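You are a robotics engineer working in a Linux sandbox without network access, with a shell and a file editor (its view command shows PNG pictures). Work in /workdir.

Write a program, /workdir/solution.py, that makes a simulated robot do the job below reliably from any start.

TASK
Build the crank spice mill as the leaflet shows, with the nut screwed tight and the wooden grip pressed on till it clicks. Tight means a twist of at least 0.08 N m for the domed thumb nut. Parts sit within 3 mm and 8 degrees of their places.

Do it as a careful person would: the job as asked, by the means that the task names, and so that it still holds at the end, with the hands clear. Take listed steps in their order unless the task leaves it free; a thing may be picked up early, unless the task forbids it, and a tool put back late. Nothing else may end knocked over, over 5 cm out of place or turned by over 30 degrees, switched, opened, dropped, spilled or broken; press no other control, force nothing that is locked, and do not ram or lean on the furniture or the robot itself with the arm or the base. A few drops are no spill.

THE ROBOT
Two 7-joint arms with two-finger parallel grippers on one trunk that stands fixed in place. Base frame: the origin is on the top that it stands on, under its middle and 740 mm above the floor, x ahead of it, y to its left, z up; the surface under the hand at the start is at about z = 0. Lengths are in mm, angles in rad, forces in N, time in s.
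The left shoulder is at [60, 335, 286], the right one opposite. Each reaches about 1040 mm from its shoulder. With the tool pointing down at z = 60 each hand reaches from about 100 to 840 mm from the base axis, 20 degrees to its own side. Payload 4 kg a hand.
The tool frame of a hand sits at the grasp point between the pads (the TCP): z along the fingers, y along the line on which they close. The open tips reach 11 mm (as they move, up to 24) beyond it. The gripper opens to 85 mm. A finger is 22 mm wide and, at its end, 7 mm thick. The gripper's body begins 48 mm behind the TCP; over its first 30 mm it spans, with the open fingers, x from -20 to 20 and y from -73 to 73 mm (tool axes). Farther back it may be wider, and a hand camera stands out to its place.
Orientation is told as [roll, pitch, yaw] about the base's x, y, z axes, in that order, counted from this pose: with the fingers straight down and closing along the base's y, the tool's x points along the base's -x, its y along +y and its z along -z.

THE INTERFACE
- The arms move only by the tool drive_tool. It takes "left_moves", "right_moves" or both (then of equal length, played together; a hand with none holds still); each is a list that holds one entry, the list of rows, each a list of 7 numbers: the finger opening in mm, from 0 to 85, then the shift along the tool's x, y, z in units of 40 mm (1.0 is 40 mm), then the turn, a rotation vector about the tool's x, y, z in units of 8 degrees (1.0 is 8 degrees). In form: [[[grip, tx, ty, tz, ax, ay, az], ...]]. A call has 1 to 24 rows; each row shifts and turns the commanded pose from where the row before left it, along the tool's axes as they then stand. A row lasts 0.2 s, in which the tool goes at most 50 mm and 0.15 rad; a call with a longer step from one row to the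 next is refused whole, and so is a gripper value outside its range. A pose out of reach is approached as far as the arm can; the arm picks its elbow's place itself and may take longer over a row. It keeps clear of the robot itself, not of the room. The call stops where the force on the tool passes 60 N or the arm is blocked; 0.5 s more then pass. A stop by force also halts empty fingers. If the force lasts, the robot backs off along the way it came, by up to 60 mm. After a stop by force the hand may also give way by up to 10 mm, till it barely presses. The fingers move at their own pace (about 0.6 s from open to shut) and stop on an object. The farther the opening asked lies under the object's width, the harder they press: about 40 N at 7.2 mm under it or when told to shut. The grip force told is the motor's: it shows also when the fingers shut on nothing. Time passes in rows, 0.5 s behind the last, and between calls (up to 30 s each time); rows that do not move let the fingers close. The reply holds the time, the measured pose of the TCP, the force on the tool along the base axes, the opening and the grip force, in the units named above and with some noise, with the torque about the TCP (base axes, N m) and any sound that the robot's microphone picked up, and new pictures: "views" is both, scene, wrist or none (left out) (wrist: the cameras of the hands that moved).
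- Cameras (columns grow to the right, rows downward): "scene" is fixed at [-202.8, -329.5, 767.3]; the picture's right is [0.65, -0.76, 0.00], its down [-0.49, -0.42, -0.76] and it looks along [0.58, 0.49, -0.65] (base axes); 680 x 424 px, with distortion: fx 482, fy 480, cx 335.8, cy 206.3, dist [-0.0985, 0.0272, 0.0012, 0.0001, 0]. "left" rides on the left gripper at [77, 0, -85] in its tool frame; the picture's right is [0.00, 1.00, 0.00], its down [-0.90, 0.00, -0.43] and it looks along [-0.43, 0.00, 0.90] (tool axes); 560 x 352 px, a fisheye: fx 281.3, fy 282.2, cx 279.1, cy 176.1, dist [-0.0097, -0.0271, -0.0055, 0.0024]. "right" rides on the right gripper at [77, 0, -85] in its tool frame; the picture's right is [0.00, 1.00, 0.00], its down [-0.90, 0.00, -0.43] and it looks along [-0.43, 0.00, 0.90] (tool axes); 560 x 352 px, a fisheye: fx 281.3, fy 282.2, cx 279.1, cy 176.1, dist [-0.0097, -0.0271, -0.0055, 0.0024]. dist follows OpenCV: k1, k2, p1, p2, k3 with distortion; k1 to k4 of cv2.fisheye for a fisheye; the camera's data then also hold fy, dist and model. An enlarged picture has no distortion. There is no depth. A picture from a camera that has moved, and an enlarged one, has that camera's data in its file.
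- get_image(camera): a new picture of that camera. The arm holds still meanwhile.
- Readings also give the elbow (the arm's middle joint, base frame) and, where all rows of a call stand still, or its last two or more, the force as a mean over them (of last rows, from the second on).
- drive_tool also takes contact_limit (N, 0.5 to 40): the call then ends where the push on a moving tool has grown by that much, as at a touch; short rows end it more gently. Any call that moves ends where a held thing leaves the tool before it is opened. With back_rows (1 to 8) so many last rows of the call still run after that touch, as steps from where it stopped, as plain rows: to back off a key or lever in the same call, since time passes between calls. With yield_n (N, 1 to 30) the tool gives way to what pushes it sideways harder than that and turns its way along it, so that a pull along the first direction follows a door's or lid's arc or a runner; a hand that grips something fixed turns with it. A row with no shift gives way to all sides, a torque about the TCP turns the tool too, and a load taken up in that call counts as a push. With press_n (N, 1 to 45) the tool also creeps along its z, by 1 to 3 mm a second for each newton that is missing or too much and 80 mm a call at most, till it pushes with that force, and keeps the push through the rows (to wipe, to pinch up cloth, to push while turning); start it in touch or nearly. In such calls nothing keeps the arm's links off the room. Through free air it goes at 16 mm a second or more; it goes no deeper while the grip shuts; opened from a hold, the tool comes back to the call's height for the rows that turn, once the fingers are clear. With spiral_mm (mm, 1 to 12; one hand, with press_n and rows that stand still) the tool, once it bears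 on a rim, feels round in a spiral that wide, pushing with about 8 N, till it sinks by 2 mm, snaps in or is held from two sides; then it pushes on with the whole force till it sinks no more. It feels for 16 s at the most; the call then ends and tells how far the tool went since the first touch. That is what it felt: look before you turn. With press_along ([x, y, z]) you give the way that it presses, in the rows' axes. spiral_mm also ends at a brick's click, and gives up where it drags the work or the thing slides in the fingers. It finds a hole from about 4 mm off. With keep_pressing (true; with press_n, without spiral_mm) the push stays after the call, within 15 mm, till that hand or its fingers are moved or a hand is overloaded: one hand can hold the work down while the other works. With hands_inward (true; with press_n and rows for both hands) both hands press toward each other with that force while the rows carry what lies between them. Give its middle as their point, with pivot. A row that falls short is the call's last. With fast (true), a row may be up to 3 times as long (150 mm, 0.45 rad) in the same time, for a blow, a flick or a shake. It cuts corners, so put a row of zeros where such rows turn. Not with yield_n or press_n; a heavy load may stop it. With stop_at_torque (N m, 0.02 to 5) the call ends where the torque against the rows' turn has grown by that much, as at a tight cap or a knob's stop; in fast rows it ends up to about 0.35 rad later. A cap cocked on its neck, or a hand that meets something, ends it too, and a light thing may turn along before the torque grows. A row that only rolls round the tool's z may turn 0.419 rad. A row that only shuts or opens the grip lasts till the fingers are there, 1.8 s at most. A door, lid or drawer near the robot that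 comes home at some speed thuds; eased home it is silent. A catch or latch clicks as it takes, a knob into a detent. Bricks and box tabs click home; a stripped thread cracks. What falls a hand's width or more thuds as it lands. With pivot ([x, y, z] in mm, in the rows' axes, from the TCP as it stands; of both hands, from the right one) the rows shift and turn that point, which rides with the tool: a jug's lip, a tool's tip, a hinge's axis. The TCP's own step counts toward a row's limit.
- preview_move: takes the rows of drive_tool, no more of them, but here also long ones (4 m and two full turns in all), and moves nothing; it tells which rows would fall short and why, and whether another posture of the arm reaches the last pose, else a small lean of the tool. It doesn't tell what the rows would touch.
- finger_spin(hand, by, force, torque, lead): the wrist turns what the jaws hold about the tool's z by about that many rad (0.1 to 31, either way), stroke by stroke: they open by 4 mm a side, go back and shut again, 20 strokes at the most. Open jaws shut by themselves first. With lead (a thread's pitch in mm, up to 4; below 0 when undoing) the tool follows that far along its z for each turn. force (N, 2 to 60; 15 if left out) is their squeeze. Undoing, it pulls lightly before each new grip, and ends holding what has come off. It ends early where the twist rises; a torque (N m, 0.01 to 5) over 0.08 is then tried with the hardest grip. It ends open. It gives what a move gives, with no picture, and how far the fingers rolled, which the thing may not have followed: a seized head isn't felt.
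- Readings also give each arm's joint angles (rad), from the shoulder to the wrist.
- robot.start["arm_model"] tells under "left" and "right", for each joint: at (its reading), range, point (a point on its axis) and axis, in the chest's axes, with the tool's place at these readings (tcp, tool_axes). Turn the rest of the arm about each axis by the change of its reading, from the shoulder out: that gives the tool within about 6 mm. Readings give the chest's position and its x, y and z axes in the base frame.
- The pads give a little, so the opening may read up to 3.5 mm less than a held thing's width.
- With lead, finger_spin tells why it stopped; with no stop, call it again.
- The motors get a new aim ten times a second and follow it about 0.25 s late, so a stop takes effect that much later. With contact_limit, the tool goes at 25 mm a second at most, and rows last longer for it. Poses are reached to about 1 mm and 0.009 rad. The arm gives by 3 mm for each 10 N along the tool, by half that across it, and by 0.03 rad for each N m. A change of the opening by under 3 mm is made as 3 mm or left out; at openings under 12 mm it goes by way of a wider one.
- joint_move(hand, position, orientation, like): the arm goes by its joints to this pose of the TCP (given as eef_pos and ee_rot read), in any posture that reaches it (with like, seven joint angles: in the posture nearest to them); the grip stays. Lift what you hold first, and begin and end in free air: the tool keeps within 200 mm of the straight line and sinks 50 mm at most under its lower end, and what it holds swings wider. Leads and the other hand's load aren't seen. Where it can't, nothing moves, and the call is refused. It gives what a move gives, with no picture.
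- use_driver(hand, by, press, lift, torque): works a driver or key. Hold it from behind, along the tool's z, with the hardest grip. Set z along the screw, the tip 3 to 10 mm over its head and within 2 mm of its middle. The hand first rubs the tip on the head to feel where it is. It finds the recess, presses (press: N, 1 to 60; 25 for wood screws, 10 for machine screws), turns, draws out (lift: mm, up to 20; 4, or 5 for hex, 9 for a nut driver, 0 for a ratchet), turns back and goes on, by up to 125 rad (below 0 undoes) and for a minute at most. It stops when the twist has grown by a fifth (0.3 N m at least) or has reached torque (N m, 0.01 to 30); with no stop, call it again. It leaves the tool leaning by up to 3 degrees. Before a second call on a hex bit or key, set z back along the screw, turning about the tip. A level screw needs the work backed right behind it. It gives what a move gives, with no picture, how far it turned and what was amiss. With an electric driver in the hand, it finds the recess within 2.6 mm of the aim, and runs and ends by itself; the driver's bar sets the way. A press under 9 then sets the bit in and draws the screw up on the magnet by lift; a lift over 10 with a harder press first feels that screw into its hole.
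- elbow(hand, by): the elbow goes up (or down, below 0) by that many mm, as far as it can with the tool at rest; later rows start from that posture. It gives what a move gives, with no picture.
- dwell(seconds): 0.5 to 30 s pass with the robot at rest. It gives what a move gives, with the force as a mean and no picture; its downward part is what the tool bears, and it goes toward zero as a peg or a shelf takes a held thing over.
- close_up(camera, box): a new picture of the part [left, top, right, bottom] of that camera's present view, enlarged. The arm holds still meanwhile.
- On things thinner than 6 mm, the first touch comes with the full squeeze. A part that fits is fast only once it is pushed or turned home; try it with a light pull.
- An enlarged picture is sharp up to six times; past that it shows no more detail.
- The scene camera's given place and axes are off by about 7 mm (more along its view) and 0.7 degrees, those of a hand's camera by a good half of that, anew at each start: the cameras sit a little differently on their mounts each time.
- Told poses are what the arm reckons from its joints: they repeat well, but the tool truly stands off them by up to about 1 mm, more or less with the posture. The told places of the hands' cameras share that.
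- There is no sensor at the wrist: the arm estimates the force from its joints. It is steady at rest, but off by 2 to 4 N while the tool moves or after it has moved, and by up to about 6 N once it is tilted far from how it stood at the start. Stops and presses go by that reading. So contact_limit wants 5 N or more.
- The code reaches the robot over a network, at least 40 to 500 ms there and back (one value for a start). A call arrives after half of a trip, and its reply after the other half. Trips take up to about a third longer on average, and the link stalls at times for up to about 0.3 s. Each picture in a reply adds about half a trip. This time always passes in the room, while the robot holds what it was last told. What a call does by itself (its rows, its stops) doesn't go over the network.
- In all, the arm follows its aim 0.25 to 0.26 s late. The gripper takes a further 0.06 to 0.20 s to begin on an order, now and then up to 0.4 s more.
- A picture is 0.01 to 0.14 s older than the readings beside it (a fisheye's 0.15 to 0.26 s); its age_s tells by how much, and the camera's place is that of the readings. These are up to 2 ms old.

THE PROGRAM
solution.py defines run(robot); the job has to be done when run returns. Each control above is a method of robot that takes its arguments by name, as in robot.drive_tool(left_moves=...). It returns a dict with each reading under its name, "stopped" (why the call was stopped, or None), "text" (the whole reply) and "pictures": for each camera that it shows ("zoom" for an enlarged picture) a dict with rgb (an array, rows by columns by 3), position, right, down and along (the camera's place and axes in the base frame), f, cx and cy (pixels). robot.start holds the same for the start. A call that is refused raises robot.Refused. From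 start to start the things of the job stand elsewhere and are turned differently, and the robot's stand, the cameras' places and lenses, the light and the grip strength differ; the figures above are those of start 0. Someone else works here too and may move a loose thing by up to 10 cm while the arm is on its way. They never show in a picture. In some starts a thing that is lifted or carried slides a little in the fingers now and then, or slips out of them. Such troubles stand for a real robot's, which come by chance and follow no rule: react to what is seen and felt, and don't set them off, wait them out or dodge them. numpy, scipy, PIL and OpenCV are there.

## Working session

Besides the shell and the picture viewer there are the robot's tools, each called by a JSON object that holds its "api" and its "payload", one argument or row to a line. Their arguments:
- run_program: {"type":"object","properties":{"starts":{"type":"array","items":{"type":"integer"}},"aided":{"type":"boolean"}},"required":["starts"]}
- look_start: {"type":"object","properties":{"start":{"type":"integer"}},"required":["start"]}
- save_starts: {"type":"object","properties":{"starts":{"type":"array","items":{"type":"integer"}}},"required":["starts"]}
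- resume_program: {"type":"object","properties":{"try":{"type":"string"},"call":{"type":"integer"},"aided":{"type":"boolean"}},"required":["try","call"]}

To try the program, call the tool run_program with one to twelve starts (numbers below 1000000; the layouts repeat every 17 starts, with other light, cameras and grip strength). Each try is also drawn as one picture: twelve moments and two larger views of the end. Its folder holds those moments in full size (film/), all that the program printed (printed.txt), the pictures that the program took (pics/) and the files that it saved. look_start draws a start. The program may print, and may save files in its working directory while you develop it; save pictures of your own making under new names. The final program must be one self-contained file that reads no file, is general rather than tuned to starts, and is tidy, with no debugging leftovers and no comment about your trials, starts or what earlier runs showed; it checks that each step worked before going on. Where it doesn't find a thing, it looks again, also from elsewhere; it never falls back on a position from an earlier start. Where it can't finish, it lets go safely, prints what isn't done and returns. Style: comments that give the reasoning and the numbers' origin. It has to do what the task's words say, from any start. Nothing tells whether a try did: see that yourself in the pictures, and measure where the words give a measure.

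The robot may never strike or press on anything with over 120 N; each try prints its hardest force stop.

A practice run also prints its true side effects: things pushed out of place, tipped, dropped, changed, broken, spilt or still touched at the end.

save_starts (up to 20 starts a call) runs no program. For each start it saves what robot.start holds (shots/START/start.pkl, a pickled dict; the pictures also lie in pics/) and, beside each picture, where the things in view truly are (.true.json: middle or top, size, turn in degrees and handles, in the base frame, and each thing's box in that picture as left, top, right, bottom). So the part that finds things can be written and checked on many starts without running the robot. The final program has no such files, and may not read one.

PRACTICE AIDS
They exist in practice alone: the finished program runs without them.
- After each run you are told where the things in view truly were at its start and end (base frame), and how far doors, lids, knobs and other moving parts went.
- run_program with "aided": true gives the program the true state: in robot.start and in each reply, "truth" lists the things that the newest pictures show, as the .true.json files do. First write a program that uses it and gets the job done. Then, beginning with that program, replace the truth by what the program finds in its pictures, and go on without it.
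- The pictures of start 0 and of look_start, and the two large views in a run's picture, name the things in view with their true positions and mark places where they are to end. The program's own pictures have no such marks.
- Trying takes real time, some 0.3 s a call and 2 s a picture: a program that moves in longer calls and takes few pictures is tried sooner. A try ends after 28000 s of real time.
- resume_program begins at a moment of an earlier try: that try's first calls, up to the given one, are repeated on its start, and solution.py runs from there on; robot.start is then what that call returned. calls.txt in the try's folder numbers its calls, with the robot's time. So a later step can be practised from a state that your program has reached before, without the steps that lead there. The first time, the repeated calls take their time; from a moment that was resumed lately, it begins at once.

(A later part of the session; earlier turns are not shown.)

```bash
cd /workdir/dev; cat p4_*.py p5_*.py p6_*.py
```

```text
# ======================================================================================
# Fitting a shape to the edges in pictures
# ======================================================================================

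SLIDE, SWIVEL, LIFT, TILT = (0, 1), (5,), (2,), (3, 4)  # the six freedoms, by their index
VIEW_SLACK = 0.35  # mm by which single views may disagree, as the told poses are a little off
COMPASS = np.arange(12) * np.pi / 12
MOUNT_SWAY = (5, 5, 5, 0.01, 0.01, 0.01)  # a hand camera's told place is off by 4 mm, 0.4 degrees


def tones(view):
    """The picture on a scale on which edges are about as strong in shade as in light."""
    if not hasattr(view, "tones"):
        view.tones = np.log(view.rgb.astype(np.float32) + 25)
    return view.tones


def visible_edges(shape, frame, view, others=()):
    """Points and directions (base frame) of the shape's edges that the view shows."""
    eye = view.camera[:3, 3]
    edges = shape.edges(carry(inverse(frame), eye))
    points, directions = carry(frame, edges[:, :3]), edges[:, 3:] @ frame[:3, :3].T
    keep = view.shows(view.project(points), 4)
    keep &= np.linalg.norm(np.cross(directions, unit(points - eye)), axis=1) > 0.2
    if view.arm:
        local = carry(inverse(view.tool), points)
        for block in gripper(view.opening)[3:]:
            keep &= ~block.crossed(local, view.arm.mount[:3, 3])
    for other, place in others:
        into = inverse(place)
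        keep &= ~other.hides(carry(into, points), carry(into, eye))
    return points[keep], directions[keep]


class Edges:
    """The steps in brightness or colour that a view shows across a set of model edges."""

    def __init__(self, view, points, directions, span):
        self.view, self.points = view, points
        pixels = view.project(points)
        along = unit(view.project(points + 0.2 * directions) - pixels)
        across = along[:, ::-1] * [1, -1]
        # How many pixels an edge moves across itself for a mm along each base axis.
        self.rate = np.stack([np.sum((view.project(points + axis) - pixels) * across, axis=1)
                              for axis in np.eye(3) * 0.1], axis=1) / 0.1
        self.scale = np.linalg.norm(self.rate, axis=1) + 1e-6
        self.rate /= self.scale[:, None]
        self.across = across
        reach = int(np.clip(span * np.median(self.scale), 4, 70)) + 3
        steps = np.arange(-reach, reach + 1)
        lines = pixels[:, None] + steps[None, :, None] * across[:, None]
        profile = sum(sample(tones(view), lines + side * along[:, None]) for side in (-2, 0, 2)) / 3
        slope = cv2.sepFilter2D(profile, -1, np.array([-1, -2, 0, 2, 1]) / 8, np.ones(1))
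        strength = np.sqrt(np.mean(slope ** 2, axis=2)) * view.shows(lines)
        before, middle, after = strength[:, 1:-3], strength[:, 2:-2], strength[:, 3:-1]
        peak = (middle > before) & (middle >= after)
        fine = 0.5 * (before - after) / np.minimum(before - 2 * middle + after, -1e-9)
        self.offsets = (steps[2:-2] + np.where(peak, fine, 0)) / self.scale[:, None]
        # Grain and wood figure stay near 0.005 a pixel; real edges reach 0.03 and more.
        self.weights = peak * middle ** 2 / (middle ** 2 + 0.016 ** 2)

    def rates(self, pivot, axes):
        """How far each edge moves across itself for a shift along, and a turn about, the axes."""
        return np.hstack([self.rate @ axes, np.cross(self.points - pivot, self.rate) @ axes])

    def match(self, moved, width):
        """For edges moved across by so many mm: the gap to the likeliest step, and its weight."""
        width = np.maximum(width, 0.7 / self.scale)[:, None]
        gaps = self.offsets - moved[:, None]
        likely = self.weights * np.exp(-0.5 * (gaps / width) ** 2)
        best = np.arange(len(gaps)), likely.argmax(axis=1)
        return gaps[best], likely[best]

    def share(self, weights):
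        """The share of the edges that is borne out, in the direction where that is least:
        the long lines of a rim or of the wood's figure don't pass for a whole thing."""
        facing = (self.across @ [np.cos(COMPASS), np.sin(COMPASS)]) ** 2 + 0.02
        return np.min(weights @ facing / (facing.sum(axis=0) + 2))  # a few points prove little


class Fit:
    """A shape's fitted pose, with the share of its edges that each view bears out."""

    def __init__(self, frame, shares, counts):
        self.frame, self.shares = frame, np.array(shares)
        self.count = int(np.sum(counts))
        self.share = float(np.average(shares, weights=np.add(counts, 1e-6))) if shares else 0.0


def fit(shape, frame, views, free, doubt=2.0, others=(), axes=None, sway=None, calibrate=()):
    """Move a shape from a pose that is some `doubt` mm off until its edges meet those in the
    views. `free` lists the freedoms, along and about `axes` (the base's if left out); `sway`
    tells how far each may be expected to go (mm or rad). The camera mounts of the arms in
    `calibrate` are fitted as well."""
    axes = np.eye(3) if axes is None else axes
    free = list(free)
    sway = np.array([20, 20, 20, 0.5, 0.5, 1.0] if sway is None else sway, float)[free]
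    # The unknowns: the freedoms, six for each mount, and a small shift of each view.
    mounts = {arm: len(free) + 6 * k + np.arange(6) for k, arm in enumerate(calibrate)}
    kept = len(free) + 6 * len(mounts)
    stiffness = np.concatenate([sway, np.tile(MOUNT_SWAY, len(mounts)),
                                np.full(3 * len(views), VIEW_SLACK)]) ** -2.0
    total = np.zeros(len(stiffness))
    widths = [max(doubt * 0.55 ** k, shape.grain) for k in range(9)
              if doubt * 0.55 ** (k - 1) > shape.grain] + [shape.grain]
    shares, counts = [], []
    for width in widths:
        pivot = carry(frame, shape.middle)
        sets = []
        for k, view in enumerate(views):
            points, directions = visible_edges(shape, frame, view, others)
            if len(points) < 6:
                continue
            edges = Edges(view, points, directions, 3.5 * width + 1)
            effect = np.zeros((len(points), len(stiffness)))
            effect[:, :len(free)] = edges.rates(pivot, axes)[:, free]
            if view.arm in mounts:
                effect[:, mounts[view.arm]] = -edges.rates(view.camera[:3, 3], view.camera[:3, :3])
            effect[:, kept + 3 * k:kept + 3 * k + 3] = edges.rate * (len(views) > 1)
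            sets.append((edges, effect))
        taken = total * (np.arange(len(total)) < kept)  # what frame and mounts already hold
        for _ in range(6):
            normal, pull = np.diag(stiffness), -stiffness * total
            shares, counts = [], []
            for edges, effect in sets:
                gaps, weights = edges.match(effect @ (total - taken), width)
                shares.append(edges.share(weights))
                counts.append(len(weights))
                # Neighbouring points share their errors: about four count as one.
                weights = weights / (4 * np.maximum(width, 0.7 / edges.scale) ** 2)
                normal = normal + effect.T @ (effect * weights[:, None])
                pull = pull + effect.T @ (gaps * weights)
            total = total + np.linalg.solve(normal, pull)
        change, step = total - taken, np.zeros(6)
        step[free] = change[:len(free)]
        frame = pose(turn(axes @ step[3:]), pivot + axes @ step[:3]) @ shifted(frame, -pivot)
        for arm, columns in mounts.items():
            arm.mount = arm.mount @ pose(turn(change[columns[3:]]), change[columns[:3]])
    return Fit(frame, shares, counts)


# ======================================================================================
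# Searching the bench for a shape
# ======================================================================================

def clear_pixels(view):
    """1 where a view shows the room, 0 outside its field and on its own gripper."""
    if not hasattr(view, "clear"):
        grid = np.stack(np.meshgrid(*map(np.arange, view.size)), axis=-1)
        view.clear = view.shows(grid, 4).astype(np.float32)
        for block in gripper(view.opening)[3:] if view.arm else ():
            outline = view.project(carry(view.tool, block.surface(20.0))).astype(np.int32)
            cv2.fillConvexPoly(view.clear, cv2.convexHull(outline), 0)
        view.clear = cv2.erode(view.clear, np.ones((9, 9)))
    return view.clear


class Chart:
    """Views laid over each other on level planes. Only the edges that lie at a plane's own
    height fall together there, so matching a thing plane by plane also tests its height."""

    CELL = 1.5  # mm; about what a pixel spans from the height of the survey
    RISE = 4.0  # mm between planes
    TOP = 90.0  # higher edges lie too near the cameras to be in several views
    MESH = 8  # the lens model is worked out for every eighth cell, and interpolated

    def __init__(self, views, low, high):
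        self.views, self.low = list(views), np.array(low, float)
        knots = [np.arange(a, b, self.CELL * self.MESH) + self.CELL * (self.MESH - 1) / 2
                 for a, b in zip(low, high)]
        self.mesh = np.stack([*np.meshgrid(*knots), np.zeros([len(k) for k in knots[::-1]])], -1)
        self.planes = {}

    def plane(self, height):
        """The edges on a plane, as two channels: the cosine and sine of twice the heading
        of the step across them, which makes light-to-dark and dark-to-light the same."""
        if height not in self.planes:
            edges, weights = 0, 0
            for view in self.views:
                sight = view.camera[:3, 3] - self.mesh - height * UP
                steep = unit(sight)[..., 2:] ** 4  # slanting views blur and hide more
                fine = cv2.resize(np.concatenate([view.project(self.mesh + height * UP), steep], -1)
                                  .astype(np.float32), None, fx=self.MESH, fy=self.MESH)
                weight = sample(clear_pixels(view), fine) * fine[..., 2]
                image = sample(tones(view), fine)
                dx, dy = (cv2.Sobel(image, -1, *order, scale=1 / 8) for order in ((1, 0), (0, 1)))
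                mean = np.full((1, 3), 1 / 3)
                cos, sin = cv2.transform(dx * dx - dy * dy, mean), cv2.transform(2 * dx * dy, mean)
                gain = weight / (cv2.magnitude(cos, sin) + 0.025 ** 2)
                edges, weights = edges + cv2.merge([cos * gain, sin * gain]), weights + weight
            self.planes[height] = edges / (weights[..., None] + 0.02)
        return self.planes[height]

    def guesses(self, shape, stances, period):
        """Likely poses of a shape as (score, frame), the best first. The stances tell how it
        may lie on the bench; it looks the same after a turn by `period` (0 if it is round)."""
        pool = int(np.clip(shape.reach / 22, 1, 3))  # large things are sought on coarser cells
        cell, margin = pool * self.CELL, int(shape.reach / (pool * self.CELL)) + 1

        @functools.cache
        def pooled(height):
            small = cv2.resize(self.plane(height), None, fx=1 / pool, fy=1 / pool,
                               interpolation=cv2.INTER_AREA)
            return [np.pad(channel, margin) for channel in cv2.split(small)]

        def scores(frame):
            edges = shape.edges(carry(inverse(frame), 600 * UP))
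            points, directions = carry(frame, edges[:, :3]), edges[:, 3:] @ frame[:3, :3].T
            lying = np.flatnonzero((np.abs(directions[:, 2]) < 0.92) & (points[:, 2] < self.TOP))
            lying = lying[::len(lying) // 90 + 1]
            total = 0
            for point, direction in zip(points[lying], directions[lying]):
                cos, sin = pooled(round(point[2] / self.RISE) * self.RISE)
                column, row = np.round(point[:2] / cell).astype(int) + margin
                window = np.s_[row:row + len(cos) - 2 * margin,
                               column:column + len(cos[0]) - 2 * margin]
                twice = 2 * heading(direction) + np.pi
                total += cv2.addWeighted(cos[window], np.cos(twice), sin[window], np.sin(twice), 0)
            return total / len(lying)

        tried = [pose(about_z(yaw)) @ shifted(stance, carry(stance, shape.middle) * [-1, -1, 0])
                 for stance in stances for yaw in np.arange(0, period or 0.01, 2.5 / margin)]
        best, which = -1, 0
        for k, score in enumerate(map(scores, tried)):
            best, which = np.maximum(score, best), np.where(score > best, k, which)
        peaks = np.argwhere((best >= cv2.dilate(best, np.ones((7, 7)))) & (best > 0.1))
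        for row, column in sorted(peaks, key=lambda peak: -best[tuple(peak)])[:150]:
            place = self.low + np.array([column, row]) * cell + (cell - self.CELL) / 2
            yield float(best[row, column]), shifted(tried[which[row, column]], [*place, 0])

# ======================================================================================
# Arms
# ======================================================================================

ROW_MM, ROW_RAD = 40.0, np.radians(8)  # the units of a row of drive_tool
MOST_ROWS = 24
UPPER_ARM, FOREARM, HAND = 421.0, 314.0, 310.0  # between the joints' points in arm_model
NOMINAL_MOUNT = pose(np.array([[0, -0.9024, -0.431], [1, 0, 0], [0, -0.431, 0.9024]]),
                     [77, 0, -85])
WIDE_OPEN = 85.0


class Rig:
    """The robot with its latest readings."""

    def __init__(self, robot):
        self.robot = robot
        self.reading = robot.start
        self.left, self.right = Arm(self, "left"), Arm(self, "right")
        self.arms = (self.left, self.right)
        self.heard = ""  # what the microphone picked up since this was last cleared

    def call(self, control, **arguments):
        try:
            self.reading = getattr(self.robot, control)(**arguments)
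        except self.robot.Refused as refusal:
            raise Trouble(f"{control} was refused: {refusal}") from refusal
        self.heard += "".join(line for line in self.reading["text"].splitlines()
                              if line.startswith("heard"))
        return self.reading

    def other(self, arm):
        return self.right if arm is self.left else self.left


class Arm:
    """One arm, its gripper and its camera."""

    def __init__(self, rig, side):
        self.rig, self.side = rig, side
        model = rig.robot.start["arm_model"][side]
        self.shoulder = np.add(rig.reading["chest position"], [*model["point"][0][:2], 0])
        # The left arm's turning joints count the other way round.
        self.mirror = np.where(np.arange(7) % 2, 1.0, np.sign(model["axis"][0][2]))
        self.mount = NOMINAL_MOUNT.copy()  # the camera in the tool's frame
        self.aim = self.pose  # rows count from the commanded pose, so it is kept track of
        self.opening = min(WIDE_OPEN, self.width)
        self.load = None  # what it holds
        self.needed = False  # whether it has to stay where it is

    def read(self, name):
        return np.array(self.rig.reading[f"{self.side}_{name}"], float)

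    @property
    def pose(self):
        axes = Rotation.from_euler("xyz", self.read("ee_rot")).as_matrix() @ FINGERS_DOWN
        return pose(axes, self.read("eef_pos"))

    @property
    def width(self):
        return float(self.read("grip_width"))

    # ---------------------------------------------------------------- reach

    def posture(self, tool):
        """The joint angles for a tool pose with the elbow straight up, as the right arm
        counts them, and the distance from shoulder to wrist. The last angle, the roll, is 0
        with the camera on the side away from the shoulder."""
        fingers = tool[:3, 2]
        span = tool[:3, 3] - HAND * fingers - self.shoulder
        stretch = np.linalg.norm(span)
        at_wrist, at_shoulder = (
            np.arccos(np.clip((stretch ** 2 + a ** 2 - b ** 2) / (2 * stretch * a), -1, 1))
            for a, b in ((FOREARM, UPPER_ARM), (UPPER_ARM, FOREARM)))
        sideways = level(heading(span) + np.pi / 2)
        forearm = turn(sideways * at_wrist) @ unit(span)
        hinge = unit(np.cross(forearm, fingers))
        hinge = hinge if hinge @ sideways >= 0 else -hinge
        return np.array([heading(span), angle_between(UP, span) - at_shoulder, 0.0,
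                         at_wrist + at_shoulder, angle_about(-forearm, sideways, hinge),
                         angle_about(hinge, forearm, fingers),
                         angle_about(-fingers, -hinge, tool[:3, 1])]), stretch

    def strain(self, tool):
        """0 well inside the joints' ranges, 1 or more at their ends. The elbow's range gives
        stretches of 244 to 735 mm; the wrist bends by 2.04 and rolls by 3.05 rad."""
        joints, stretch = self.posture(tool)
        return max(0.0, (310 - stretch) / 55, (stretch - 670) / 57, (abs(joints[5]) - 1.6) / 0.4,
                   (abs(joints[6]) - 2.1) / 0.7)

    def route_strain(self, route):
        """The strain along a route. The roll is counted on from its reading, as the wrist
        can't pass from one end of its range to the other."""
        strains = list(map(self.strain, route))
        rolls = np.abs(np.unwrap([self.read("joint angles")[6] * self.mirror[6],
                                  *(self.posture(tool)[0][6] for tool in route)]))
        return max(0.3, *strains) + 0.3 * np.mean(strains) + 5 * max(0, rolls.max() - 3.15)

    def routes(self, start, goal):
        """Lists of poses from start to goal: straight or round the shoulder, with the hand
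        turning either way."""
        a, b = start[:3, 3] - self.shoulder, goal[:3, 3] - self.shoulder
        short = wrap(heading(goal[:3, 1]) - heading(start[:3, 1]))
        for spin in (short, short - np.copysign(2 * np.pi, short)):
            unspun = pose(about_z(-spin) @ goal[:3, :3], goal[:3, 3])
            distance, angle = gap(start, unspun)
            shares = np.linspace(0, 1, int(max(distance / 30, (angle + abs(spin)) / 0.2)) + 2)[1:]
            for bow in (0.0, 0.5, 1.0):
                route = []
                for share in shares:
                    straight = blend(start, unspun, share)
                    radius = (1 - share) * np.hypot(*a[:2]) + share * np.hypot(*b[:2])
                    arc = radius * level(heading(a) + share * wrap(heading(b) - heading(a)))
                    aside = (self.shoulder + arc - straight[:3, 3]) * [1, 1, 0]
                    route.append(pose(about_z(share * spin) @ straight[:3, :3],
                                      straight[:3, 3] + bow * aside))
                yield route

    # ---------------------------------------------------------------- moves

    def rows_to(self, goals, step, turn_step):
        """Rows, and the pose after each, that lead through the goals in straight lines."""
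        rows, here = [], self.aim
        for goal in goals:
            distance, angle = gap(here, goal)
            count = int(max(1, np.ceil(distance / step), np.ceil(angle / turn_step)))
            start = here
            for k in range(1, count + 1):
                there = blend(start, goal, k / count)
                change = inverse(here) @ there
                numbers = [self.opening, *change[:3, 3] / ROW_MM,
                           *turn_vector(change[:3, :3]) / ROW_RAD]
                rows.append(([float(number) for number in numbers], there))
                here = there
        return rows

    def drive(self, *goals, step=35.0, turn_step=0.13, rest=0, **options):
        """Go through the goals; `rest` rows more let the arm come to a stand. Returns why
        the move was stopped, or None."""
        rows = self.rows_to(list(goals) + [goals[-1]] * rest, step, turn_step)
        for first in range(0, len(rows), MOST_ROWS):
            part = rows[first:first + MOST_ROWS]
            moves = {f"{self.side}_moves": [[row for row, _ in part]]}
            stopped = self.rig.call("drive_tool", **moves, **options)["stopped"]
            self.aim = part[-1][1]
            if stopped:
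                self.aim = self.pose
                return stopped
        return None

    def go(self, *goals, **options):
        """A move through free air, which has to arrive."""
        self.arrived(goals[-1], self.drive(*goals, **options))

    def arrived(self, goal, stopped):
        distance, angle = gap(self.pose, goal)
        if stopped or distance > 5 or angle > 0.04:
            self.aim = self.pose
            raise Trouble(f"the {self.side} hand fell {distance:.0f} mm and {angle:.2f} rad "
                          f"short ({stopped or 'out of reach'})")

    def settle(self, goal, within=0.25, tries=5):
        """The joints stick by up to 1 mm; the readings show that, so aim off against it."""
        for _ in range(tries):
            distance, angle = gap(self.pose, goal)
            if distance < within and angle < 0.006:
                return
            here = self.pose
            axes = blend(pose(), pose(goal[:3, :3] @ here[:3, :3].T), 0.7)[:3, :3]
            self.drive(pose(axes @ self.aim[:3, :3],
                            self.aim[:3, 3] + 0.7 * (goal[:3, 3] - here[:3, 3])), rest=1)

    def swing(self, goal):
        """Go by the joints, and arrive with the elbow straight up."""
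        like = self.posture(goal)[0] * self.mirror
        angles = Rotation.from_matrix(goal[:3, :3] @ FINGERS_DOWN).as_euler("xyz")
        stopped = self.rig.call("joint_move", hand=self.side, position=goal[:3, 3].tolist(),
                                orientation=angles.tolist(), like=like.tolist())["stopped"]
        self.aim = goal
        self.arrived(goal, stopped)

    def raise_elbow(self):
        """The reach is reckoned for an elbow straight up, but it drifts aside in long moves."""
        joints = self.read("joint angles")
        if abs(joints[2] * np.sin(joints[1])) > 0.25:
            self.rig.call("elbow", hand=self.side, by=300)

    def jaws(self, opening):
        self.opening = float(np.clip(opening, 0, WIDE_OPEN))
        self.drive(self.aim)

    # ---------------------------------------------------------------- looks

    def snap(self):
        return View(self.rig.robot.get_image(camera=self.side)["pictures"][self.side], self)

    def zoom(self, points):
        """An enlarged picture of the patch that holds these points."""
        whole = View(self.rig.robot.start["pictures"][self.side], self)
        pixels = whole.project(points)
        low, high = pixels.min(axis=0), pixels.max(axis=0)
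        half = max(np.max(high - low) / 2, 32)  # a smaller patch would show no more detail
        corners = np.clip((low + high) / 2 + [[-half], [half]], 0, whole.size)
        if np.min(corners[1] - corners[0]) < 24:
            return self.snap()
        box = np.round(corners).astype(int).ravel().tolist()
        return View(self.rig.robot.close_up(camera=self.side, box=box)["pictures"]["zoom"], self)

    def looking_at(self, point, height, yaw, slant, lean):
        """The tool pose from which the camera sees a point from that height above it, along a
        line that is `slant` off the vertical."""
        axes = downward(yaw, lean)
        eye = point + height * (UP - np.tan(slant) * level(yaw))
        return pose(axes, eye - axes @ self.mount[:3, 3])

    def easy_yaw(self, point):
        """The yaw at which the wrist is in the middle of its roll over a point."""
        return heading(self.shoulder - point)
```

```bash
cd /workdir/dev; cat p7_*.py p8_*.py p9a_*.py
```

```text
# ======================================================================================
# The things on the bench. All sizes were measured in enlarged pictures. A thing's frame
# stands in the middle of its foot, with z up.
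# ======================================================================================

def square(half, low, high):
    return Box((-half, half), (-half, half), (low, high))


def rod(radius, low, high, chamfer=0.0):
    top = [(radius, high - chamfer), (radius - chamfer, high)] if chamfer else [(radius, high)]
    return Lathe([(0, low), (radius, low), *top, (0, high)])


def washer(radius, height):
    """A part that slides on the 8 mm shaft: a 9 mm hole and chamfers of 1 mm."""
    return Lathe([(4.5, 1), (5.5, 0), (radius - 1, 0), (radius, 1), (radius, height - 1),
                  (radius - 1, height), (5.5, height), (4.5, height - 1)])


def tray(width, rim, rests=()):
    """Of a tray only the rim and the rests show edges; its walls slope into its floor."""
    bars = [Box((-width / 2, width / 2), (side * 150, side * 147), (rim - 1.5, rim)) for side in (-1, 1)]
    bars += [Box((side * width / 2, side * (width / 2 - 3)), (-150, 150), (rim - 1.5, rim))
             for side in (-1, 1)]
    blocks = [Box((x - 3.5, x + 3.5), (85, 116), (TRAY_FLOOR, 12.5)) for x in rests]
    return Shape(bars + blocks, spacing=8.0, grain=0.8)


TRAY_FLOOR = 4.0
TRAYS = ("burr tray", "crank tray")
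FURNITURE = (*TRAYS, "leaflet")
SPINDLE_TOP = 146.6
PIN = np.array([78.0, 0.0, 24.0])  # the tip of the crank's pin
CRANK_PIN = Placed(Lathe([(0, 5.7), (3, 5.7), (3, 22), (1.9, 24), (0, 24)]), [PIN[0], 0, 0])
SPINDLE_END = [square(2.95, 125.5, 135.8), rod(2.5, 135.8, SPINDLE_TOP, 1)]
KNOB = Lathe([(0, 7.6), (3.7, 7.6), (3.7, 16), (6, 16), (7.8, 18), (7.8, 24), (6, 26), (0, 26)])
SHAPES = {
    # The drawer's mouth is on the body's -y side.
    "body": Shape([square(62, 0, 12), square(50, 12, 76), square(54, 76, 86)],
                  [rod(20.4, 76, 86), Box((-40, 40), (-50, 40), (12, 47.4)), square(40, 47.4, 76)],
                  spacing=3.0),
    # The drawer's frame stands at the back face of its front plate; it slides in along y.
    "drawer": Shape([Box((-39, 39), (0, 86), (0, 31.4)), Box((-43.8, 43.8), (-7.6, 0), (0, 38.8)),
                     Placed(KNOB, [0, 0, 20], turn([np.pi / 2, 0, 0]))],
                    [Box((-35.2, 35.2), (0, 82), (4, 31.4))], spacing=3.0, grain=0.3),
    "ring burr": Shape([Lathe([(15, 0), (19.8, 0), (19.8, 18), (26, 18), (26, 29.2), (25.2, 30),
                               (15.8, 30), (15, 29.2)])]),
    "spindle": Shape([rod(3, 0, 10), Lathe([(0, 10), (13.3, 10), (13.3, 18), (5.5, 39), (0, 39)]),
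                      rod(4, 39, 125.5, 1), *SPINDLE_END]),
    "hopper": Shape([Lathe([(27, 0), (29.8, 0), (29.8, 11.5), (46, 39.5), (46, 49.2), (45.2, 50),
                            (43.7, 50), (43.7, 40), (27, 12)])], spacing=3.0),
    "cover": Shape([Lathe([(4.5, 0), (42, 0), (42, 6), (46, 6), (46, 8), (12, 14.2), (12, 25.2),
                           (11.2, 26), (5.3, 26), (4.5, 25.2)])], spacing=3.0),
    "collar": Shape([washer(9, 12)], spacing=1.0),
    "setting ring": Shape([washer(17.6, 10)], spacing=1.5, grain=0.25),
    # The crank's frame stands under its eye, with x toward the pin.
    "crank": Shape([square(8.9, 0, 8), Box((8.9, 85.8), (-5.8, 5.8), (0.3, 5.7)), CRANK_PIN],
                   [square(3.4, 0, 8)], spacing=1.5, grain=0.2),
    "nut": Shape([Lathe([(0, 0), (11.6, 0), (11.6, 11.5), (11.1, 12.5), (9, 17.3), (5, 20), (0, 20)])],
                 spacing=1.0, grain=0.25),
    "grip": Shape([Lathe([(0, 0), (8.8, 0), (13, 8.4), (14, 19.4), (13.1, 26.4), (8, 32), (0, 33)])],
                  spacing=1.5, grain=0.25),
    "burr tray": tray(230, 16),
    "crank tray": tray(200, 13, rests=(-19.5, 34.5)),
    # The leaflet's frame stands under the middle of its lower edge; it leans back along y.
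    "leaflet": Shape([Placed(Box((-210, 210), (0, 3), (0, 297)), [0, 0, 0], turn([-0.47, 0, 0]))],
                     spacing=10.0, grain=1.5),
}
# Two details that are measured by themselves, from close up.
TIP = Shape([rod(4, 100, 125.5, 1), *SPINDLE_END], spacing=0.6)
CRANK_END = Shape([Box((50, 85.8), (-5.8, 5.8), (0.3, 5.7)), CRANK_PIN], spacing=0.7)

# After what turn about its z a thing looks the same again. Those left out are round.
PERIODS = {"body": np.pi / 2, "drawer": 2 * np.pi, "crank": 2 * np.pi, "burr tray": np.pi,
           "crank tray": np.pi, "leaflet": np.pi}

# Green less blue, in tones, as the least and the most. Steel measures 0.03 to 0.26, pale
# wood 0.29 to 0.45 and brass 0.40 to 0.83; the rest is room for the light's colour.
STEEL, WOOD, BRASS = (-0.15, 0.29), (0.22, 0.56), (0.33, 1.2)
HUES = {"drawer": WOOD, "grip": WOOD, "hopper": BRASS, "setting ring": BRASS, "nut": BRASS,
        "ring burr": STEEL, "cover": STEEL, "collar": STEEL, "crank": STEEL}

# ======================================================================================
# What is known of the bench
# ======================================================================================

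def best_views(views, point, count=4):
    """The views that look down on a point most steeply."""
    def merit(view):
        pixel = view.project(point)
        clear = sample(clear_pixels(view), pixel[None, None])[0, 0] * view.shows(pixel)
        return clear * unit(view.camera[:3, 3] - point)[2]
    return [view for view in sorted(views, key=merit, reverse=True)[:count] if merit(view) > 0.3]


def colours_fit(name, frame, views):
    """Whether most of what the views show at that place has the thing's colour."""
    if name not in HUES:
        return True
    points = carry(frame, SHAPES[name].top)
    _, green, blue = np.vstack([sample(tones(view), view.project(points)[None])[0]
                                for view in views]).T
    least, most = HUES[name]
    right = (least < green - blue) & (green - blue < most)
    # The crank's tone is 4.2 to 4.8; a tray is as grey, but at 4.9 to 5.6.
    return np.mean(right & (green < 5.0) if name == "crank" else right) > 0.55


def stances(name):
    """The ways in which a thing may lie on the bench."""
    if name == "crank":  # flat, across something, or with either end up on a rim
        return [pose(turn([0, pitch, 0]), height * UP)
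                for height, pitch in ((2, 0), (13, 0), (2, -0.3), (18, 0.25))]
    if name in FURNITURE:  # half a turn on from here, these face the robot
        return [pose(about_z(np.pi))]
    return [pose(None, 0 * UP if name == "body" else 3 * UP)]


def readings(name, frame):
    """The poses that a rough sighting of a thing could also stand for."""
    def about(point, *turns):
        return [frame @ pose(rotation, point) @ pose(None, np.negative(point)) for rotation in turns]

    if name == "crank":  # it may lie on a rim, on a rest or on another part
        return about([38, 0, 3], *(about_z(end) @ turn([0, pitch, 0]) @ turn([roll, 0, 0])
                                   for end in (0, np.pi) for roll, pitch in
                                   ((0, 0), (0, 0.3), (0, -0.3), (0.7, 0), (-0.7, 0))))
    if name == "drawer":
        return [frame, *about([0, 36, 0], about_z(np.pi)), *about([0, 42, 0], about_z(np.pi))]
    return [frame]


class Bench:
    """Where the things stand, as last seen."""

    def __init__(self):
        self.places = {}

    def floor(self, point):
        """The height of what a thing would stand on there."""
        for name in self.places.keys() & TRAYS:
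            if np.all(np.abs(carry(inverse(self.places[name]), point)[:2]) < SHAPES[name].high[:2]):
                return TRAY_FLOOR
        return 0.0

    def neighbours(self, name, frame):
        """The things that may hide some of this one, as (shape, frame)."""
        middle = carry(frame, SHAPES[name].middle)
        return [(SHAPES[other], place) for other, place in self.places.items()
                if other not in (name, *FURNITURE) and SHAPES[name].reach + SHAPES[other].reach
                > np.linalg.norm(carry(place, SHAPES[other].middle) - middle)]

    def ruled_out(self, name, frame):
        """Whether a thing with this pose would lie within another. The lines printed on the
        leaflet look like its edges; but it stands right behind the body, facing the robot."""
        if name == "leaflet":
            behind, aside, _ = frame[:3, 3] - self.places["body"][:3, 3]
            return behind < 80 or abs(aside) > 70 or frame[0, 1] < np.cos(0.2)
        if name in TRAYS:
            return np.mean([self.floor(at) > 0 for at in carry(frame, SHAPES[name].cloud[::20])]) > 0.1
        points = carry(frame, SHAPES[name].top)
        return any(np.mean(shape.holds(carry(inverse(place), points))) > 0.15
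                   for shape, place in self.neighbours(name, frame))

    def measure(self, name, frames, views, doubt):
        """The best fit of a thing that stands on the bench, from any of these poses."""
        others = self.neighbours(name, frames[0])
        free = SLIDE + SWIVEL * (name in PERIODS)
        if name == "crank":
            free += LIFT + TILT
        elif name not in FURNITURE:
            height = self.floor(carry(frames[0], SHAPES[name].middle)) + (name == "spindle")
            frames = [upright(frame, height) for frame in frames]
        return max((fit(SHAPES[name], frame, views, free, doubt, others) for frame in frames),
                   key=lambda found: found.share)

    def sightings(self, name, chart):
        """Fits of a thing to the four likeliest places on a chart, the best first."""
        shape, found = SHAPES[name], []
        for score, frame in chart.guesses(shape, stances(name), PERIODS.get(name, 0)):
            views = best_views(chart.views, carry(frame, shape.middle))
            if views and not self.ruled_out(name, frame) and colours_fit(name, frame, views):
                sighting = self.measure(name, readings(name, frame), views, 4.0)
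                if not self.ruled_out(name, sighting.frame):
                    found.append((score + sighting.share, sighting))
            if len(found) == 4:
                break
        return [sighting for _, sighting in sorted(found, key=lambda entry: -entry[0])]


# ======================================================================================
# Getting about
# ======================================================================================

WRIST_CEILING = 580.0  # a shelf hangs over the bench from 640 mm up
CARRY_HEIGHT = 62.0  # over every low part, also one that has been moved unseen
STRAIN_LIMIT = 0.8
COLUMN = Lathe([(0, 0), (52, 0), (52, 190), (72, 210), (72, 360), (0, 360)]).surface(8.0)
MAST = rod(58, 0, 330).surface(8.0)


class Mover:
    """Moves the hands about the bench, clear of what is known to stand there."""

    def __init__(self, robot):
        self.rig = Rig(robot)
        self.bench = Bench()
        self.places = self.bench.places
        self.parks = {}

    def obstacles(self, arm, without=(), at_once=False):
        """Points on all that this hand could run into. In plans the other hand counts only
        if it has to stay; else it makes way in time."""
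        other = self.rig.other(arm)
        clouds = [MAST, *(COLUMN + each.shoulder * [1, 1, 0] for each in self.rig.arms)]
        if other.needed or at_once:
            clouds += [carry(other.pose, block.surface(10.0)) for block in self.hand(other)]
        clouds += [carry(frame, SHAPES[name].cloud) for name, frame in self.places.items()
                   if name not in without]
        return np.vstack(clouds)

    def clearance(self, blocks, tool, obstacles):
        """How near these blocks in the tool's frame come to an obstacle, up to 30 mm. The wall
        at the bench's right end, 650 mm from the leaflet's middle, counts from 600 mm on."""
        corners = np.vstack([block.corners for block in blocks])
        local = carry(inverse(tool), obstacles)
        near = local[np.all((local > corners.min(0) - 30) & (local < corners.max(0) + 30), axis=1)]
        wall = carry(tool, corners)[:, 1].min() - (self.places["leaflet"][1, 3] - 600)
        return min(30.0, wall, *(block.distance(near).min(initial=30.0) for block in blocks))

    def headroom(self, blocks, tool):
        """How high the lowest corner of these blocks is over the bench or a tray's floor."""
        corners = carry(tool, np.vstack([block.corners for block in blocks]))
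        return min(corner[2] - self.bench.floor(corner)
                   for corner in corners[np.argsort(corners[:, 2])[:8]])

    def hand(self, arm):
        """The gripper and what it holds, as blocks."""
        blocks = gripper(arm.width if arm.load else max(arm.opening, arm.width))
        return blocks + [arm.load.bounds()] if arm.load else blocks

    def travel(self, arm, goal, opening=None):
        """Up, across and down to the goal, once the other hand is out of the way."""
        other = self.rig.other(arm)
        if not other.needed:
            self.park(other)
        self.cross(arm, goal, opening)

    def park(self, arm):
        if gap(arm.aim, self.parks[arm])[0] > 5:
            self.cross(arm, self.parks[arm])

    def cross(self, arm, goal, opening=None):
        """Empty jaws go to the new opening on the way across, when they are clear."""
        start, blocks, obstacles = arm.aim, self.hand(arm), self.obstacles(arm, at_once=True)
        opening = arm.opening if arm.load or opening is None else opening
        blocks = blocks + gripper(opening) * (opening != arm.opening)
        lowest = max(start[2, 3], goal[2, 3])
        if np.hypot(*(goal - start)[:2, 3]) > 60:
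            lowest = max(lowest, *(end[2, 3] + CARRY_HEIGHT - self.headroom(blocks, end)
                                   for end in (start, goal)))
        best = np.inf, None
        for height in np.arange(lowest, max(lowest, WRIST_CEILING - HAND) + 1, 20):
            above = [shifted(end, (height - end[2, 3]) * UP) for end in (start, goal)]
            routes = [(arm.route_strain(route) + 0.004 * len(route), route)
                      for route in arm.routes(*above)]
            for cost, route in sorted(routes, key=lambda entry: entry[0]):
                cost += (height - lowest) / 400
                if cost < best[0]:
                    room = min(self.clearance(blocks, tool, obstacles) for tool in route)
                    if room > 1.0:
                        best = min(best, (cost + max(0, 15 - room) / 15, [above[0], *route]),
                                   key=lambda entry: entry[0])
            if best[0] < 0.45 + (height - lowest) / 400:
                break
        if best[1] is None:
            raise Trouble(f"the {arm.side} hand has no free way")
        if opening != arm.opening and best[1][0][2, 3] > start[2, 3] + 1:
            arm.go(best[1][0])
        arm.opening = opening
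        way = [*best[1], goal]
        for part in np.array_split(way, len(way) // 14 + 1):
            arm.go(*part, rest=1)
            arm.raise_elbow()

    def vantage(self, arm, point, radius, height, yaw, slant):
        """The reachable pose with a free view of a point that is nearest to the wished one."""
        blocks, obstacles = gripper(WIDE_OPEN), self.obstacles(arm)
        changes = itertools.product(wrap(circle(16)), (0, -0.15, 0.15, -0.3, 0.3, 0.5),
                                    (0, -0.3, 0.3, -0.55, 0.55), (1, 1.25, 0.8, 1.5))
        for aside, flatter, lean, farther in sorted(changes, key=lambda change: np.abs(
                np.subtract(change, [0, 0, 0, 1])) @ [0.5, 1.5, 0.7, 1.2]):
            tool = arm.looking_at(point, height * farther, yaw + aside, slant + flatter, lean)
            # The picture spans -0.18 to 1.06 rad from the fingers' line; the palm hides its end.
            if not (0 <= slant + flatter + lean <= 0.8 and arm.strain(tool) < 0.6
                    and tool[2, 3] - HAND * tool[2, 2] <= WRIST_CEILING):
                continue
            sight = carry(tool, arm.mount[:3, 3]) - point
            along = np.clip((obstacles - point) @ unit(sight), radius + 10, np.linalg.norm(sight))
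            if (np.linalg.norm(obstacles - point - np.outer(along, unit(sight)), axis=1).min() > 8
                    and self.headroom(blocks, tool) > 25
                    and self.clearance(blocks, tool, obstacles) > 15):
                return tool
        raise Trouble(f"the {arm.side} hand can't get a view of {np.round(point)}")

    def look(self, arm, point, radius, height, yaw, slant):
        """An enlarged picture of what lies within the radius round a point."""
        goal = self.vantage(arm, point, radius, height, yaw, slant)
        self.travel(arm, goal, WIDE_OPEN)
        return arm.zoom(ball(point, radius))

    def nearer_arm(self, point):
        """The empty arm that gets over a point more easily; at a tie, the one on that side."""
        return min((arm for arm in self.rig.arms if not arm.load), key=lambda arm: np.linalg.norm(point - arm.shoulder) / 1000 + min(
            1.0, arm.strain(pose(downward(arm.easy_yaw(point)), point * [1, 1, 0] + 200 * UP))))
```

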